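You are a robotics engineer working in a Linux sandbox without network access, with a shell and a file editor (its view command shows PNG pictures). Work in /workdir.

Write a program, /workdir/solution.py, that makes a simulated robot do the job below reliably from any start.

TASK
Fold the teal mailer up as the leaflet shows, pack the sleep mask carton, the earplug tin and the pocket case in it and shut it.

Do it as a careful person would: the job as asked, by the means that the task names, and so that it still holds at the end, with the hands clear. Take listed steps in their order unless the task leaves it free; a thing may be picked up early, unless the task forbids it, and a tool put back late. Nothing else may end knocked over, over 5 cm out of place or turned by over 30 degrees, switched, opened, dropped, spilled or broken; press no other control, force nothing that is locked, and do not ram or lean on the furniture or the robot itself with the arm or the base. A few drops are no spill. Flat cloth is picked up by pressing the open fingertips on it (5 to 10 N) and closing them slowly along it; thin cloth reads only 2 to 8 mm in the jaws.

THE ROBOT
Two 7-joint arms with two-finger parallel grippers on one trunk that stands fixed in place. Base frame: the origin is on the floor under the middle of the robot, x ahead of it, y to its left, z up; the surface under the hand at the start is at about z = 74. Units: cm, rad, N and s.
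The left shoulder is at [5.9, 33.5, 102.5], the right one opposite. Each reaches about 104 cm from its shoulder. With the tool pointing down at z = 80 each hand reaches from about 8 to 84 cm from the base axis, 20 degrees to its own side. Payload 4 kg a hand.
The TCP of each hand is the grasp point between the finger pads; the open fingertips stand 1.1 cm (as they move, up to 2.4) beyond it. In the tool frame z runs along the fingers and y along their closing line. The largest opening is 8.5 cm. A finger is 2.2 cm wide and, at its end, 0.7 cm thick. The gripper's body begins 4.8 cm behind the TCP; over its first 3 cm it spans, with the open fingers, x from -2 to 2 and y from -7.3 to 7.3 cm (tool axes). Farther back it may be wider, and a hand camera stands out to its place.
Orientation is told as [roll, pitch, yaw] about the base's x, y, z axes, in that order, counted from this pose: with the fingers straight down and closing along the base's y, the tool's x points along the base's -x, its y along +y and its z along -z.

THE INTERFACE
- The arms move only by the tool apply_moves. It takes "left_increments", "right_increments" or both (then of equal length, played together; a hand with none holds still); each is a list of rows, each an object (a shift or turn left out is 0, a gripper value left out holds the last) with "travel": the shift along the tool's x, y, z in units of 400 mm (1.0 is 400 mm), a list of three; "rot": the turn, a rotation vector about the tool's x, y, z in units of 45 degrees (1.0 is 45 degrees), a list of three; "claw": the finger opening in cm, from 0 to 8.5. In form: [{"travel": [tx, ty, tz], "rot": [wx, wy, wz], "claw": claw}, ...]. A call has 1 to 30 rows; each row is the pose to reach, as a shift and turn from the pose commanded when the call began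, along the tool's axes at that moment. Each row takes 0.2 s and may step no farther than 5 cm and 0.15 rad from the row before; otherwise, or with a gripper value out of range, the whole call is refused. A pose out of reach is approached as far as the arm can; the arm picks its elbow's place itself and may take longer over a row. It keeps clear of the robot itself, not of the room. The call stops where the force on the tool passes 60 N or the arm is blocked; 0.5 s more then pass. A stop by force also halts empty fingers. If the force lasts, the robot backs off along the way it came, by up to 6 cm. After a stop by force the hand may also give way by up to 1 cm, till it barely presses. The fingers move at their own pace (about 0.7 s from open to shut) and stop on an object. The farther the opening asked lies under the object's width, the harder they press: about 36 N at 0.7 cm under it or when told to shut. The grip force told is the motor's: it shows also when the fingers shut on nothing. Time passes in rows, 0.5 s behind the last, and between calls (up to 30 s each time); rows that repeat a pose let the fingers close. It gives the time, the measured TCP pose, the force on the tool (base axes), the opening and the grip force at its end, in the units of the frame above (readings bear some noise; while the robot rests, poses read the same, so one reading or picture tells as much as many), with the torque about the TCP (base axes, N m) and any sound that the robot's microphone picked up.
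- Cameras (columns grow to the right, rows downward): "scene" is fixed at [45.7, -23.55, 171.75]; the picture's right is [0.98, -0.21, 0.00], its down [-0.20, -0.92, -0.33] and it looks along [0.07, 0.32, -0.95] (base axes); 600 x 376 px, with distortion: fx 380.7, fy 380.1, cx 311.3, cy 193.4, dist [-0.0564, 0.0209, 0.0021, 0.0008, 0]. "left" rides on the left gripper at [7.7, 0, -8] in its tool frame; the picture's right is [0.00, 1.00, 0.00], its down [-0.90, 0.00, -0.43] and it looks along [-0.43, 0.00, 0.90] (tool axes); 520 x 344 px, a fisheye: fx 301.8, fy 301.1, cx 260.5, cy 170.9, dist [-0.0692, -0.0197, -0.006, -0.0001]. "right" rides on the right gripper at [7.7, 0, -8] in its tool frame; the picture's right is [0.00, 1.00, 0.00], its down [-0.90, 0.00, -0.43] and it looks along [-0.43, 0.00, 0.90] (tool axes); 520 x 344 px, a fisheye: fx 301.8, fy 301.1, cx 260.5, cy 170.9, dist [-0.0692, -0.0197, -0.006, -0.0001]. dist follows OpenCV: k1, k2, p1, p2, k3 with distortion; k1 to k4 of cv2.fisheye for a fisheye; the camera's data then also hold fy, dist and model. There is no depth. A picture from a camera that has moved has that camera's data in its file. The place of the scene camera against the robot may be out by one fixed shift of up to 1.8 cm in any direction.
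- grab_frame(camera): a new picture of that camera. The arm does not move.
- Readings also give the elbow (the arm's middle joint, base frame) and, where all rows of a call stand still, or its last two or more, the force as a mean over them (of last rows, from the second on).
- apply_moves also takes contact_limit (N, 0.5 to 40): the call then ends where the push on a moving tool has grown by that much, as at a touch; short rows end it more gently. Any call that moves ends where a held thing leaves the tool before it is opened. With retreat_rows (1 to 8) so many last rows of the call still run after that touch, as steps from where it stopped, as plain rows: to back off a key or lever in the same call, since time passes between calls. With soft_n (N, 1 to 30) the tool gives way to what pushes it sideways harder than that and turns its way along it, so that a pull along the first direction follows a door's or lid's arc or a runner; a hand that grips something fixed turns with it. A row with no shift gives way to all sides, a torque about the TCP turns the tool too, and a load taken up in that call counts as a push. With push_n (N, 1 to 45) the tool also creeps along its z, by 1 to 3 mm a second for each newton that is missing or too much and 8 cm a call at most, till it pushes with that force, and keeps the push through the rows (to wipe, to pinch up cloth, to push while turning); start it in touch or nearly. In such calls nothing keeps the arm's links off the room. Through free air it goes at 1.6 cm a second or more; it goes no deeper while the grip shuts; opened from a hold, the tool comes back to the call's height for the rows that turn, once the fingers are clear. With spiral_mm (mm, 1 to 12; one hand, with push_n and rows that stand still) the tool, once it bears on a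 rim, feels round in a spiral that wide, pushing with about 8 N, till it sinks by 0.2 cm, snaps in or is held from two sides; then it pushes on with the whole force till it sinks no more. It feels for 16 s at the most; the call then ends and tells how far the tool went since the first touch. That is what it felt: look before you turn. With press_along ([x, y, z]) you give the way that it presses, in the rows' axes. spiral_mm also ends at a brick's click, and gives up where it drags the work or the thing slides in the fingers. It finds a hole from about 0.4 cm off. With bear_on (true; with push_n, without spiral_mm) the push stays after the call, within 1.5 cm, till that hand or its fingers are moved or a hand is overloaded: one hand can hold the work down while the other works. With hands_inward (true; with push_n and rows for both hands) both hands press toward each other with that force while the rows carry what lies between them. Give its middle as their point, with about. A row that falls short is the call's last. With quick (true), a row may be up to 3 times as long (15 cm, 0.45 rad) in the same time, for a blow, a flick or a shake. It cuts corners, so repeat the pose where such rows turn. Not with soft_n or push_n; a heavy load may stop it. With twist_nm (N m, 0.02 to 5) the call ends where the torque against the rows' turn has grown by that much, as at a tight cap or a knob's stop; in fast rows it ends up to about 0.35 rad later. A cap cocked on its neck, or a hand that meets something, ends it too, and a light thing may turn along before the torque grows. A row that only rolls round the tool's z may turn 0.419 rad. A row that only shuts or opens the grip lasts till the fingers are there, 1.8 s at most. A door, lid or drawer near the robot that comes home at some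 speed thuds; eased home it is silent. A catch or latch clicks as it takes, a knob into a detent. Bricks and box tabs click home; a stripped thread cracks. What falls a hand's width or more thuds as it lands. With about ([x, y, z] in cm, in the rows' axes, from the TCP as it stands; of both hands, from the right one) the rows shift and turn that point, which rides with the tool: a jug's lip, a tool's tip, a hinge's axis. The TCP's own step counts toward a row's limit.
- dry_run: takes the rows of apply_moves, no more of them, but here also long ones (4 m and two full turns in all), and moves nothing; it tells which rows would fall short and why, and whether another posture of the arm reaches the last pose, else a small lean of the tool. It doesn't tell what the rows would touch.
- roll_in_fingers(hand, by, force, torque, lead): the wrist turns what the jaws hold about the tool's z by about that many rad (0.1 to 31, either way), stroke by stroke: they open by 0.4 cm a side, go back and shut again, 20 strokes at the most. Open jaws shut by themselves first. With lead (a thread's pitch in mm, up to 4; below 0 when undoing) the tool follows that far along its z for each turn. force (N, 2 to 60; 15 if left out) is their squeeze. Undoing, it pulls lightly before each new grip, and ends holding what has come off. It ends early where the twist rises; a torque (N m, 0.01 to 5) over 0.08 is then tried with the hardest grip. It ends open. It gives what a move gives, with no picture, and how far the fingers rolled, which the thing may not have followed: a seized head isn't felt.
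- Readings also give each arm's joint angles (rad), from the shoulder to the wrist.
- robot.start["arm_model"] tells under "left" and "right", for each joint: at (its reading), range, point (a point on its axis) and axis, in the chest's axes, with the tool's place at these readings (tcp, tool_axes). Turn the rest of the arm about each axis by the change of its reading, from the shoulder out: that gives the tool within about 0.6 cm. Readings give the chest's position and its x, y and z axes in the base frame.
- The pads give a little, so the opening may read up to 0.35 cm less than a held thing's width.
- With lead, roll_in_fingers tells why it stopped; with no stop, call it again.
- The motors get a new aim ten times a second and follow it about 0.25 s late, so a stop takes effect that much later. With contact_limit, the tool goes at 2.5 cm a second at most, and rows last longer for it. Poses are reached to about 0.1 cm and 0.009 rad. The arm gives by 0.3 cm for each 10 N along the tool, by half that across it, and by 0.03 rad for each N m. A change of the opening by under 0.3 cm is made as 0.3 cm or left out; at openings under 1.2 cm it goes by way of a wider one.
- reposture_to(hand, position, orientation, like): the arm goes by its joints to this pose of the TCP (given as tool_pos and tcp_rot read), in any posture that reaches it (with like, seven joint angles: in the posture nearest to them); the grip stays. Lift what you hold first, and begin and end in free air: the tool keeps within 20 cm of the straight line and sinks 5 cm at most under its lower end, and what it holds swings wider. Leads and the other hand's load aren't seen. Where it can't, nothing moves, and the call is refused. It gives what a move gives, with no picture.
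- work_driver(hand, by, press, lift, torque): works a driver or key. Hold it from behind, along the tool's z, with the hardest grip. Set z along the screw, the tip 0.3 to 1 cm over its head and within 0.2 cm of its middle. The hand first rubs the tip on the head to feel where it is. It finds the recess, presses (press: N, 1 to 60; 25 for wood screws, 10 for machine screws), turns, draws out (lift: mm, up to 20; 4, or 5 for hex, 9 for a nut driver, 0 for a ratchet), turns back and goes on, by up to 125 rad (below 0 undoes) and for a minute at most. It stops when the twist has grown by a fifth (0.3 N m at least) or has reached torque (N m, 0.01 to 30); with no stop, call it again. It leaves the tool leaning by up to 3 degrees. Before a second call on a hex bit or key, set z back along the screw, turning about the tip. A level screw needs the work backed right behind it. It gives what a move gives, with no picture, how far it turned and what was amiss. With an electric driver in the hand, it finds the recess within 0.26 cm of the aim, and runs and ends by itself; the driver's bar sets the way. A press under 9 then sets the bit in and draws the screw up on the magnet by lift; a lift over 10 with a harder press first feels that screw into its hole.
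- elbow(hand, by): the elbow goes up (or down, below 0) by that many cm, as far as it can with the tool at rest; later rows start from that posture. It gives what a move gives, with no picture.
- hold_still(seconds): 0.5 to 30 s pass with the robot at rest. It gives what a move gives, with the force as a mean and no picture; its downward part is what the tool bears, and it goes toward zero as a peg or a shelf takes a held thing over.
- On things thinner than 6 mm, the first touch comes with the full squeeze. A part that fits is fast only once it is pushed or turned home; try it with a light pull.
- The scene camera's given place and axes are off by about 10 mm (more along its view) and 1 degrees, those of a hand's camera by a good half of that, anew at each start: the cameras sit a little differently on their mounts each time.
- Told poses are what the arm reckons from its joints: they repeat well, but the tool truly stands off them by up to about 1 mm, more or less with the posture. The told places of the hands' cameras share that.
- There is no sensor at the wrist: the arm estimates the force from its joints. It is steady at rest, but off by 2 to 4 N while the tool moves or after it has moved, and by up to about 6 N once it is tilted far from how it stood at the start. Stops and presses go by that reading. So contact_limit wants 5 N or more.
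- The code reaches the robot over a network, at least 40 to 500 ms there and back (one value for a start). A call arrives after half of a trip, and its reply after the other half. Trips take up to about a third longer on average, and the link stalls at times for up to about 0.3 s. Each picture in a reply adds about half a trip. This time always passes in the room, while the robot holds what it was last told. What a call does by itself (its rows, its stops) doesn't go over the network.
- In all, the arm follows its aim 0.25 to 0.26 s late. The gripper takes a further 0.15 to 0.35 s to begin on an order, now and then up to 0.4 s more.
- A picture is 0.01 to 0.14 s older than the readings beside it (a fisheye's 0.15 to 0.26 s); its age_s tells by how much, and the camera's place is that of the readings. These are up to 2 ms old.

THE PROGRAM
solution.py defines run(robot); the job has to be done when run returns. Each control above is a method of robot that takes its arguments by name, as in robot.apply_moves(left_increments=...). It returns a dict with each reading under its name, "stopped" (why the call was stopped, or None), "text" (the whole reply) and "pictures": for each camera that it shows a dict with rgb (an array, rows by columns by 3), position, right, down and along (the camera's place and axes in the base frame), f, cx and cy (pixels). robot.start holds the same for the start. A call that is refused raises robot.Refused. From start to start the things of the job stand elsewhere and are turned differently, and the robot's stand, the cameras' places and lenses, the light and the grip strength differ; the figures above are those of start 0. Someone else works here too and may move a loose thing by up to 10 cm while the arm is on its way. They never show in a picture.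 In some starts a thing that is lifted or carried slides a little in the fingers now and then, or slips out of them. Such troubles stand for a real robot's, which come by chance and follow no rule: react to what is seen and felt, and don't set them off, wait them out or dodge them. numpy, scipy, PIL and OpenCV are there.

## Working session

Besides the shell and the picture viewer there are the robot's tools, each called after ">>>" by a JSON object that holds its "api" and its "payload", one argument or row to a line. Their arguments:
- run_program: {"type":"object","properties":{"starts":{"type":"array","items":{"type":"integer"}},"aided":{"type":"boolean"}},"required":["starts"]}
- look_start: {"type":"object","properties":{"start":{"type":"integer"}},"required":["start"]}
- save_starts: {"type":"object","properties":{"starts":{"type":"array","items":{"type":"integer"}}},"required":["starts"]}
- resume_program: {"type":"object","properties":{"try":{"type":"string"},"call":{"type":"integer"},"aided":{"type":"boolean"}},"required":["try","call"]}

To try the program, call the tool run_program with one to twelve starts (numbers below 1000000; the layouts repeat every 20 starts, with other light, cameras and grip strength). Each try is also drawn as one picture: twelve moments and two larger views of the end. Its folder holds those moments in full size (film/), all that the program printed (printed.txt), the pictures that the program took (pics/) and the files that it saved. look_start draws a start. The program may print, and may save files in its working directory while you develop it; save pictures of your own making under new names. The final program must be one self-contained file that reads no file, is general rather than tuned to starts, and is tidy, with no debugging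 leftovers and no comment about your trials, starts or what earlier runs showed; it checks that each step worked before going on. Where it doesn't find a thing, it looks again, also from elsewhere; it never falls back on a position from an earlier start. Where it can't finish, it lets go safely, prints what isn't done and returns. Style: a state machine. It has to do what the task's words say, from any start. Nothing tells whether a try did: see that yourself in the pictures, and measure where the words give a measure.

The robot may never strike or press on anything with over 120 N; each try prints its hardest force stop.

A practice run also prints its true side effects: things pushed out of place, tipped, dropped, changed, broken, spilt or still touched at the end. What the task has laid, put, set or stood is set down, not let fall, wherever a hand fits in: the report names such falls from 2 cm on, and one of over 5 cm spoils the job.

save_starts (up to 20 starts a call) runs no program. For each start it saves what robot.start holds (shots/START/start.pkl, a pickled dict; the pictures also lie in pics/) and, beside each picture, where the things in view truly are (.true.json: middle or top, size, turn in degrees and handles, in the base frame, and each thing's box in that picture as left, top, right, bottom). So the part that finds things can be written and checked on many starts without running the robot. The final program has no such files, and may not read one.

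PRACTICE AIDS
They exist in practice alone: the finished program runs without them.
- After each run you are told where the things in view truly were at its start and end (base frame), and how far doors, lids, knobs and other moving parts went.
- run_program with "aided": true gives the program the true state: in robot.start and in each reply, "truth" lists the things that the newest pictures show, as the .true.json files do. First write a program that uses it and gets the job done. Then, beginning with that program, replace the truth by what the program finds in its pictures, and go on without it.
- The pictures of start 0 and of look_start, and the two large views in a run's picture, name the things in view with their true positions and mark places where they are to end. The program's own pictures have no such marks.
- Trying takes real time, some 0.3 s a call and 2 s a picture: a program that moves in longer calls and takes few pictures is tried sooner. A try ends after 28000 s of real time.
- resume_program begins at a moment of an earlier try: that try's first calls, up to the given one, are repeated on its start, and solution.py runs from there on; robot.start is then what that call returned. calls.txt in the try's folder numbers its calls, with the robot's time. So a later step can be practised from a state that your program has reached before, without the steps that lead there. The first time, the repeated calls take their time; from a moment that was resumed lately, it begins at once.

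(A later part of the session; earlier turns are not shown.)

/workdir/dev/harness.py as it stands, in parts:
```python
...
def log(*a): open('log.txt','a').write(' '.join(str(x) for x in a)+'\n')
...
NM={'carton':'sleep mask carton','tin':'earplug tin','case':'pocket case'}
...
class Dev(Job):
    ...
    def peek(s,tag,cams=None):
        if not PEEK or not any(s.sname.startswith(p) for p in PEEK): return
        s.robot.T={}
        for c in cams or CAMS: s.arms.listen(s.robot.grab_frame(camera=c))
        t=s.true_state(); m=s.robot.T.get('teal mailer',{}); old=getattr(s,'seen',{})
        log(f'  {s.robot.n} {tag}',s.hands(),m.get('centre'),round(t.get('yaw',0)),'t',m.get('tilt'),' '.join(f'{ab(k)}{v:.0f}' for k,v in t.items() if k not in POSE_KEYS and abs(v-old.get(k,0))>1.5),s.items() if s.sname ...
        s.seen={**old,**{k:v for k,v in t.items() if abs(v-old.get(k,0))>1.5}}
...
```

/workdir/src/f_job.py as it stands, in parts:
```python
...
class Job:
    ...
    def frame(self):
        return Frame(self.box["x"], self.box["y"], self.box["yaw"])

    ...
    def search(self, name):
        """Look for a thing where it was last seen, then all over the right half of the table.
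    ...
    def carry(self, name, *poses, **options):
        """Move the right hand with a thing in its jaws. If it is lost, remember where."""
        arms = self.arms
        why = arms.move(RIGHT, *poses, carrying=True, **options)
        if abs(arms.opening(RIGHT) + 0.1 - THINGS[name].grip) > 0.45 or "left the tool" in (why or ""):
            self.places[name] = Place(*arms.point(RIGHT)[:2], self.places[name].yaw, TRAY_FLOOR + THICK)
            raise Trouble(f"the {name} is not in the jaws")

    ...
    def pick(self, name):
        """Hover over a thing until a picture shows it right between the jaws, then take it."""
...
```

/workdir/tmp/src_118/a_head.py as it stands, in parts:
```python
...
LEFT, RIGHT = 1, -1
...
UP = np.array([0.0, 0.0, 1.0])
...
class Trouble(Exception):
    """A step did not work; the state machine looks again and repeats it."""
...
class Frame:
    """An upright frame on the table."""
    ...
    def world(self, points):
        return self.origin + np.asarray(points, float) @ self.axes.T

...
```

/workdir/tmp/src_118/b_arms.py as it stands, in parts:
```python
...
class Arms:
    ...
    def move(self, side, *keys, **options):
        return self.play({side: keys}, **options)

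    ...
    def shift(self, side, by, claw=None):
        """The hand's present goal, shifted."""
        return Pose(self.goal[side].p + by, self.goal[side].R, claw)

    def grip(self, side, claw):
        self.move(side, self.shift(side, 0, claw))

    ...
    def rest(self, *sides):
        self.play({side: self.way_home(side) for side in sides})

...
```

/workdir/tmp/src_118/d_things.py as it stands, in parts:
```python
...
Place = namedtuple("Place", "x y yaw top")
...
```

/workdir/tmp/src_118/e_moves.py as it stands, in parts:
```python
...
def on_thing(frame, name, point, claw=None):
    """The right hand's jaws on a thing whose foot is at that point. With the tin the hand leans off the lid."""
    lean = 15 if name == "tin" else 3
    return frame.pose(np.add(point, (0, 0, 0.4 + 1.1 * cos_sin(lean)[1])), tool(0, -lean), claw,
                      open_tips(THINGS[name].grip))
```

```bash
cd /workdir; cat runs/121_start235/log.txt | cut -c1-260; cmp solution.py tmp/solution_118.py
```

```text
resume /workdir/runs/119_start235/ckpt0406.pkl 0.22
406 == pack ('case',) try0 t=834
  417 locate case(52.2,-11.1) e[-0.1 -0.2 -1.1 -0.2] [76.]
  424 picked |r[  7.6 -29.6   3.5] F[-0. -1.  1.] o3.54 [77.]
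   ! 426 ["stopped in row 6 (right hand): the force on the tool changed by as much as was asked; the commanded pose now lies on the row's line, as far along as the tool got"]
  429 staged |r[-1.2 -8.4 15.1] F[1. 0. 0.] o5.00 [45.1, 18.6, 74.1] 0 t 0  carton[0.1 0.  1.2]t0 tin[2. 0. 3.]t0 case[-3.4 -6.2  2. ]t90
  TROUBLE 429 staged ['pack:1704'] |r[-1.2 -8.4 15.1] F[1. 0. 0.] o5.00
435 == pack ('case',) try1 t=882
  444 look [44.9 18.7 -0.3] err [-0.2  0.1 -0.3] sup 0.73 
  459 locate [18. 22.]
  466 locate [14. 12.]
  473 locate [19. 22.]
  480 locate [15. 14.]
  487 locate [22.  8.]
  494 locate [20.  8.]
  501 locate [27. 21.]
  508 locate [19.  0.]
  515 locate [19.  8.]
  522 locate [11. 10.]
  on wall False Place(x=np.float64(41.77539416281098), y=np.float64(12.191786056569763), yaw=0, top=2.2)
  TROUBLE 529 the case is not in the jaws ['pack:1698', 'pick:1642', 'pick:1423', 'carry:1371'] |r[-3.  -6.6  5.1] F[-1. -1. -1.] o2.86
535 == pack ('case',) try2 t=1051
  544 look [44.8 19.7 -1. ] err [-0.3 -0.   0. ] sup 0.63 
  559 locate [17. 20.]
  566 locate [15. 12.]
  573 locate [17. 20.]
  580 locate [15.  9.]
  587 locate [15.  9.]
  594 locate [18.  8.]
  601 locate [13. 27.]
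  608 locate [13.  0.]
  615 locate [21.  0.]
  622 locate [11.  9.]
  on wall False Place(x=np.float64(41.59569270584407), y=np.float64(12.66313952962971), yaw=0, top=2.2)
  TROUBLE 629 the case is not in the jaws ['pack:1698', 'pick:1642', 'pick:1423', 'carry:1371'] |r[-2.9 -7.   5.3] F[-2. -4.  2.] o2.86
635 == pack ('case',) try3 t=1222
  644 look [44.6 20.1 -1.4] err [-0.4 -0.1  0.6] sup 0.66 
  659 locate [14. 17.]
  666 locate [10. 14.]
  673 locate [25. 22.]
  680 locate [12.  9.]
  687 locate [16.  9.]
  694 locate [23.  8.]
  701 locate [19. 23.]
  708 locate [14.  0.]
  715 locate [18.  0.]
  722 locate [12.  9.]
  on wall False Place(x=np.float64(41.30688909881771), y=np.float64(13.206935916465053), yaw=0, top=2.2)
  TROUBLE 729 the case is not in the jaws ['pack:1698', 'pick:1642', 'pick:1423', 'carry:1371'] |r[-3.1 -7.   5. ] F[-1. -2.  1.] o2.86
735 == pack ('case',) try4 t=1394
  744 look [44.7 20.7 -2.6] err [-0.2 -0.   0.4] sup 0.57 
  759 locate [18. 21.]
  766 locate [13. 13.]
  773 locate [19. 24.]
  780 locate [13.  9.]
  787 locate [10. 11.]
  794 locate [20.  8.]
  801 locate [13. 25.]
  808 locate [19.  0.]
  815 locate [18.  0.]
  822 locate [11. 14.]
  on wall False Place(x=np.float64(41.186481993068845), y=np.float64(13.707979632282347), yaw=0, top=2.2)
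  TROUBLE 829 the case is not in the jaws ['pack:1698', 'pick:1642', 'pick:1423', 'carry:1371'] |r[-3.2 -7.1  5.2] F[-2. -1. -1.] o2.86
835 end 1571.1
solution.py tmp/solution_118.py differ: byte 32412, line 671
```

View /workdir/runs/121_start235/film.png

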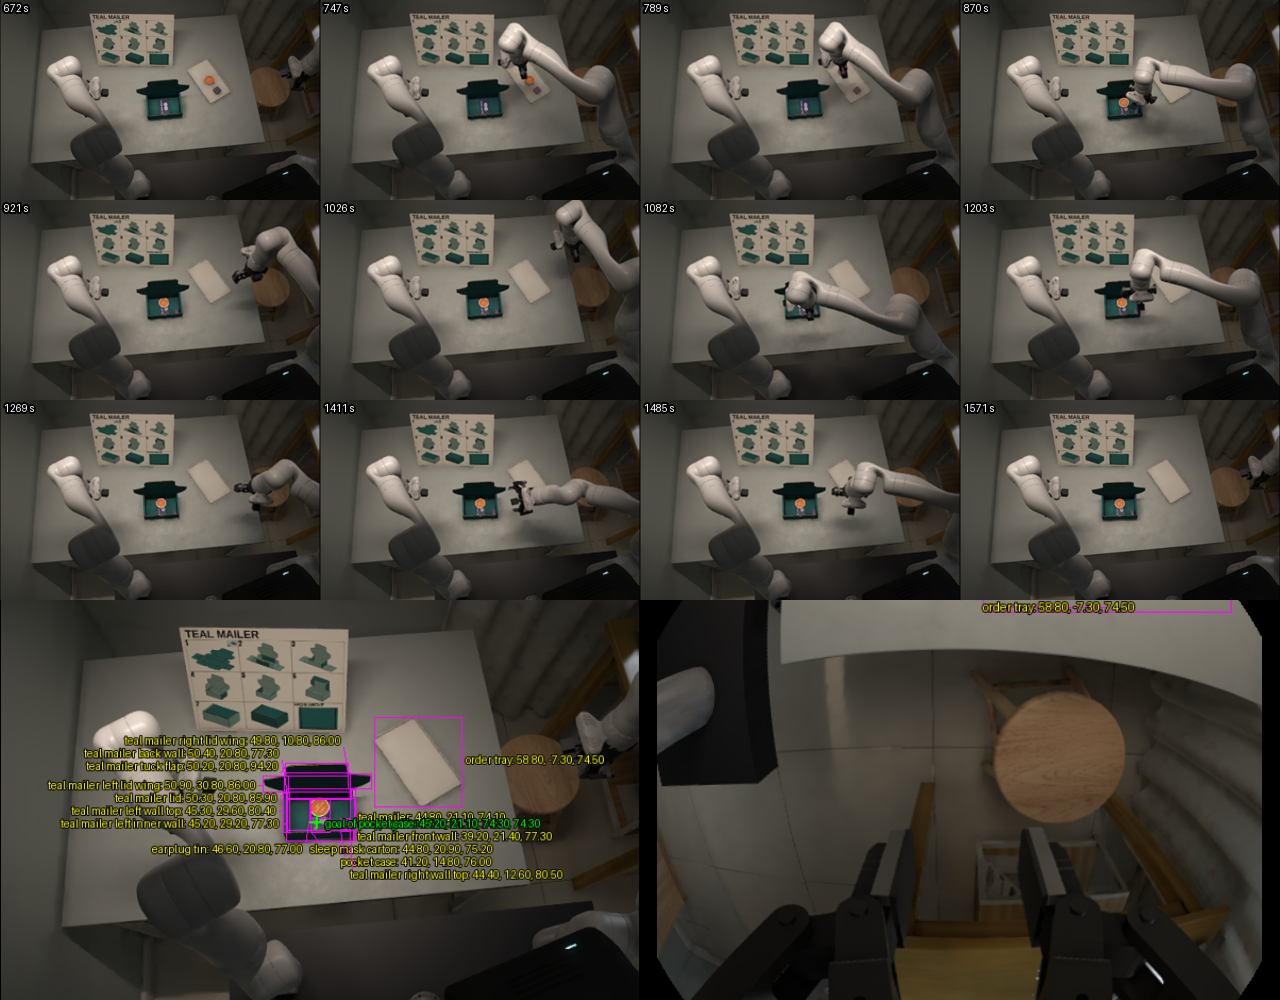

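```bash
cd /workdir; cat > dev/x_wall.py <<'E'
class Dev(Dev):
    staged=0
    def pack(s,name):
        if Dev.staged:
            if s.tries>1: raise SystemExit
            return super().pack(name)
        arms=s.arms
        arms.rest(LEFT); s.search(name); source=s.pick(name); way=[on_thing(source,name,(0,0,4)),on_thing(s.frame,name,(-1.5,-22,4)),on_thing(s.frame,name,(-1.5,-16,8.5))]
        F=Frame(*s.frame.world((-1.9,-8.55,0))[:2],s.frame.yaw)
        s.carry(name,*way,on_thing(F,name,(0,0,8.0)),step=3); s.peek('above',('scene','right'))
        d=s.robot.T[NM[name]]['centre'][1]-(s.robot.T['teal mailer']['centre'][1]-8.56); log('  off',d)
        F=Frame(F.origin[0],F.origin[1]-d,F.yaw)
        s.carry(name,on_thing(F,name,(0,0,8.0)),on_thing(F,name,(0,0,6.35)),step=0.3); s.peek('set',('scene','right'))
        arms.grip(RIGHT,6); arms.move(RIGHT,arms.shift(RIGHT,8*UP),step=1); s.peek('staged',('scene','right'))
        if s.robot.T[NM[name]]['centre'][2]<80: raise SystemExit
        Dev.staged=1
        s.places[name]=Place(*s.frame.world((-2,-1.2,0))[:2],0,2.2); raise Trouble('staged')
E
dev/mk "PEEK=['pack']; STOP='fold_wing'; HALT=False; TRUTH=False; CAMS=('scene',)" dev/x_wall.py
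```

```text
(no output)
```

>>> {"api": "resume_program", "payload": {
  "try": "119_start235",
  "call": 406,
  "aided": true
}}

```text
start 235: the program ran to its end; ended at 942 s after 77 calls; force stops 0; side effects: none; picture: runs/122_start235/film.png
truly, at the start (base frame, cm): teal mailer middle [38.7, 20.5, 74.1], turned -118.0 degrees; sleep mask carton middle [65.1, -4.3, 75.3], turned -62.0 degrees; teal mailer inside top [39.1, 20.3, 74.3], turned -118.0 degrees; earplug tin middle [58.4, -7.5, 75.3], turned -74.0 degrees; pocket case middle [52.3, -10.9, 75.3], turned -58.0 degrees; teal mailer left back ear middle [51.5, 26.2, 74.1], turned to 0.0 degrees (shut 90.0, open 0.0); teal mailer left outer wall middle [44.3, 31.1, 74.1], turned to -0.0 degrees (shut 90.0, open 0.0); teal mailer left wall top middle [45.9, 34.2, 74.1], turned to 0.0 degrees (shut 90.0, open 0.0); teal mailer back wall middle [46.5, 16.4, 74.1], turned to -0.0 degrees (shut 90.0, open 0.0); teal mailer left inner wall middle [47.5, 37.2, 74.1], turned to 0.0 degrees (shut 90.0, open 0.0); teal mailer left lid wing middle [58.9, 21.2, 74.1], turned to 0.0 degrees (shut 90.0, open 0.0); teal mailer left front ear middle [36.2, 34.2, 74.1], turned to -0.0 degrees (shut 90.0, open 0.0); teal mailer lid middle [54.2, 12.4, 74.1], turned to -0.0 degrees (shut 90.0, open 0.0); teal mailer front wall middle [31.0, 24.6, 74.1], turned to 0.0 degrees (shut 90.0, open 0.0); order tray middle [58.8, -7.3, 74.5], turned -64.0 degrees; teal mailer right lid wing middle [49.6, 3.5, 74.1], turned to 0.0 degrees (shut 90.0, open 0.0)
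truly, at the end (base frame, cm): teal mailer middle [45.1, 18.6, 74.1], turned -90.0 degrees; sleep mask carton middle [45.1, 18.6, 75.2], turned 0.0 degrees; teal mailer inside top [45.5, 18.6, 74.3], turned -90.0 degrees; earplug tin middle [47.0, 18.6, 77.0], turned -41.0 degrees; pocket case middle [42.5, 18.7, 77.0], turned -1.0 degrees; teal mailer right lid wing middle [50.9, 8.6, 86.0], turned to 0.2 degrees (shut 90.0, open 0.0); teal mailer left lid wing middle [50.9, 28.6, 86.0], turned to 0.1 degrees (shut 90.0, open 0.0); teal mailer tuck flap middle [50.9, 18.6, 94.2], turned to -0.0 degrees (shut 90.0, open 0.0); teal mailer right wall top middle [45.1, 10.1, 80.4], turned to 93.8 degrees (shut 90.0, open 0.0); teal mailer left wall top middle [45.2, 27.1, 80.4], turned to 93.2 degrees (shut 90.0, open 0.0); teal mailer lid middle [50.9, 18.6, 85.9], turned to 0.2 degrees (shut 90.0, open 0.0); teal mailer right outer wall middle [45.1, 9.8, 77.3], turned to 89.6 degrees (shut 90.0, open 0.0); teal mailer left outer wall middle [45.2, 27.5, 77.3], turned to 89.6 degrees (shut 90.0, open 0.0); teal mailer right inner wall middle [45.1, 10.5, 77.3], turned to 85.5 degrees (shut 90.0, open 0.0); teal mailer left inner wall middle [45.2, 26.7, 77.3], turned to 86.2 degrees (shut 90.0, open 0.0); teal mailer front wall middle [39.5, 18.6, 77.3], turned to 90.0 degrees (shut 90.0, open 0.0)
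truly, parts that move: teal mailer left back ear turns from 90 (shut) to 0 (open) degrees: 0 at the start, 0 to 89.5 on the way, 89.5 at the end; teal mailer left outer wall turns from 90 (shut) to 0 (open) degrees: -0 at the start, -0 to 89.6 on the way, 89.6 at the end; teal mailer left wall top turns from 90 (shut) to 0 (open) degrees: 0 at the start, 0 to 93.2 on the way, 93.2 at the end; teal mailer back wall turns from 90 (shut) to 0 (open) degrees: -0 at the start, -0 to 89.4 on the way, 89.4 at the end; teal mailer left inner wall turns from 90 (shut) to 0 (open) degrees: 0 at the start, 0 to 86.2 on the way, 86.2 at the end; teal mailer left lid wing turns from 90 (shut) to 0 (open) degrees: 0 at the start, 0 to 0.1 on the way, 0.1 at the end; teal mailer left front ear turns from 90 (shut) to 0 (open) degrees: -0 at the start, -0 to 89.5 on the way, 89.5 at the end; teal mailer lid turns from 90 (shut) to 0 (open) degrees: -0 at the start, -0 to 0.2 on the way, 0.2 at the end
pack (case): staged
```

```bash
cd /workdir; cp tmp/solution_118.py solution.py; cat runs/122_start235/log.txt | cut -c1-260
```

```text
resume /workdir/runs/121_start235/ckpt0406.pkl 0.0
406 == pack ('case',) try0 t=834
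  417 locate case(52.2,-11.1) e[-0.1 -0.2 -0.7  0. ] [75.]
  424 picked |r[  7.4 -29.5   3.5] F[-1. -0.  1.] o3.47 [78.]
  427 above |r[-1.6 -8.5  8.6] F[-2. -1.  1.] o3.47 [45.1, 18.6, 74.1] 0 t 0  carton[0.1 0.  1.2]t0 tin[2. 0. 3.]t0 case[-1.7 -8.5  9. ]t1
  off 0.05999999999999872
  430 set |r[-1.6 -8.5  7. ] F[-1.  0.  4.] o3.47 [45.1, 18.6, 74.1] 0 t 0  carton[0.1 0.  1.2]t0 tin[2. 0. 3.]t0 case[-1.7 -8.6  7.5]t1
  434 staged |r[-1.7 -8.6 15. ] F[ 0. -0.  0.] o5.98 [45.1, 18.6, 74.1] 0 t 0  carton[0.1 0.  1.2]t0 tin[2. 0. 3.]t0 case[-1.7 -8.5  7.5]t3
  TROUBLE 434 staged ['pack:1706'] |r[-1.7 -8.6 15. ] F[ 0. -0.  0.] o5.98
440 == pack ('case',) try1 t=882
  449 look [44.9 18.6 -0.4] err [-0.2  0.  -0.4] sup 0.67 
  464 locate case(43.3,10.0) e[-0.  -0.1 -0.6 -0. ] [16. 59.]
  471 picked |r[-1.1 -8.7  9.9] F[-0. -1.  1.] o3.60 [55.]
  473 over |r[-2.   0.1  9.1] F[-2. -2. -0.] o3.60 [45.1, 18.6, 74.1] 0 t 0  carton[ 0.2 -0.   1.2]t0 tin[ 2.1 -0.   3. ]t0 case[-2.4  0.1  9.3]t8
   ! 474 ["stopped in row 17 (right hand): the force on the tool changed by as much as was asked; the commanded pose now lies on the row's line, as far along as the tool got"]
  475 down |r[-1.9  0.1  2.9] F[-2. -3.  2.] o3.60 [45.1, 18.6, 74.1] 0 t 0  carton[ 0.2 -0.   1.2]t0 tin[ 2.1 -0.   3. ]t0 case[-2.4  0.   3.2]t8
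  478 inside |r[ 0.   0.  14.4] F[-0. -2.  1.] o4.45 [45.1, 18.6, 74.1] 0 t 0  carton[ 0.2 -0.   1.2]t0 tin[ 2.1 -0.   3. ]t0 case[-2.4  0.   3. ]t0
  482 look [45.  18.6 -0.2] err [-0.1  0.  -0.2] sup 0.84 
483 == fold_wing (1,) try0 t=942
```

```bash
cd /workdir; dev/final; cp solution.py tmp/solution_123.py; rm -rf tmp/src_123; cp -r src tmp/src_123; diff tmp/solution_118.py solution.py; python3 -m pyflakes solution.py 2>&1 | head
```

```text
1556 lines; long: []
986a987,991
>     def find_on_wall(self, pictures, name):
>         """The place of a thing that has slipped onto the top of the wall that it was carried over, or None."""
>         place = self.tries and find_thing(pictures, name, self.frame.world((-1, -8.4, 0)), 3, RIM + THICK, 0.45)
>         return place if place and place.top > RIM + 1 else None
> 
999c1004,1005
<         found = {name: self.find(pictures, name, near, 18) for name in (THINGS if self.tray is None else self.places)}
---
>         found = {name: self.find(pictures, name, near, 18) or self.find_on_wall(pictures, name)
>                  for name in (THINGS if self.tray is None else self.places)}
1014a1021,1023
>     def on_wall(self, name):
>         return self.places[name].top > RIM
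> 
1017c1026
<         return abs(u) < HALF_U and abs(v) < half_width
---
>         return abs(u) < HALF_U and abs(v) < half_width and not self.on_wall(name)
1369a1379,1384
>     def between_walls(self, name):
>         """A frame on a thing in the box. The walls hide its ends, but they also limit where it can lie."""
>         u, v, _ = self.frame.local((*self.places[name][:2], 0))
>         slack = max(0.0, HALF_U - 1 - THINGS[name].length / 2)
>         return Frame(*self.frame.world((np.clip(u, -slack, slack), v, 0))[:2], self.box["yaw"])
> 
1373c1388
<             return Frame(*self.places[name][:2], self.box["yaw"]) if inside else grasp_frame(name, self.places)
---
>             return self.between_walls(name) if inside else grasp_frame(name, self.places)
1376c1391
<         frame = aim()
---
>         frame, level = aim(), RIM if self.on_wall(name) else 0.0
1379c1394
<             arms.move(RIGHT, on_thing(frame, name, (0, 0, 10)))
---
>             arms.move(RIGHT, on_thing(frame, name, (0, 0, level + 10)))
1387c1402
<         foot = np.clip(self.places[name].top - THICK - 0.2, TRAY_FLOOR - 0.1 * self.tries, 3)
---
>         foot = level + np.clip(self.places[name].top - level - THICK - 0.2, TRAY_FLOOR - 0.1 * self.tries, 3)
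1389c1404
<         arms.move(RIGHT, on_thing(frame, name, (0, 0, 7), opening), on_thing(frame, name, (0, 0, foot + 2.3)))
---
>         arms.move(RIGHT, on_thing(frame, name, (0, 0, level + 7), opening), on_thing(frame, name, (0, 0, foot + 2.3)))
1401c1416
<         A thing that has slipped into the box is taken again and set down properly, if the jaws can get at it.
---
>         A thing that has slipped onto or into the box is taken again and set down properly, if the jaws can get at it.
1409c1424,1426
<         if not self.in_box(name):
---
>         if self.on_wall(name):
>             way_round = []
>         elif not self.in_box(name):
python3.13: No module named pyflakes
```

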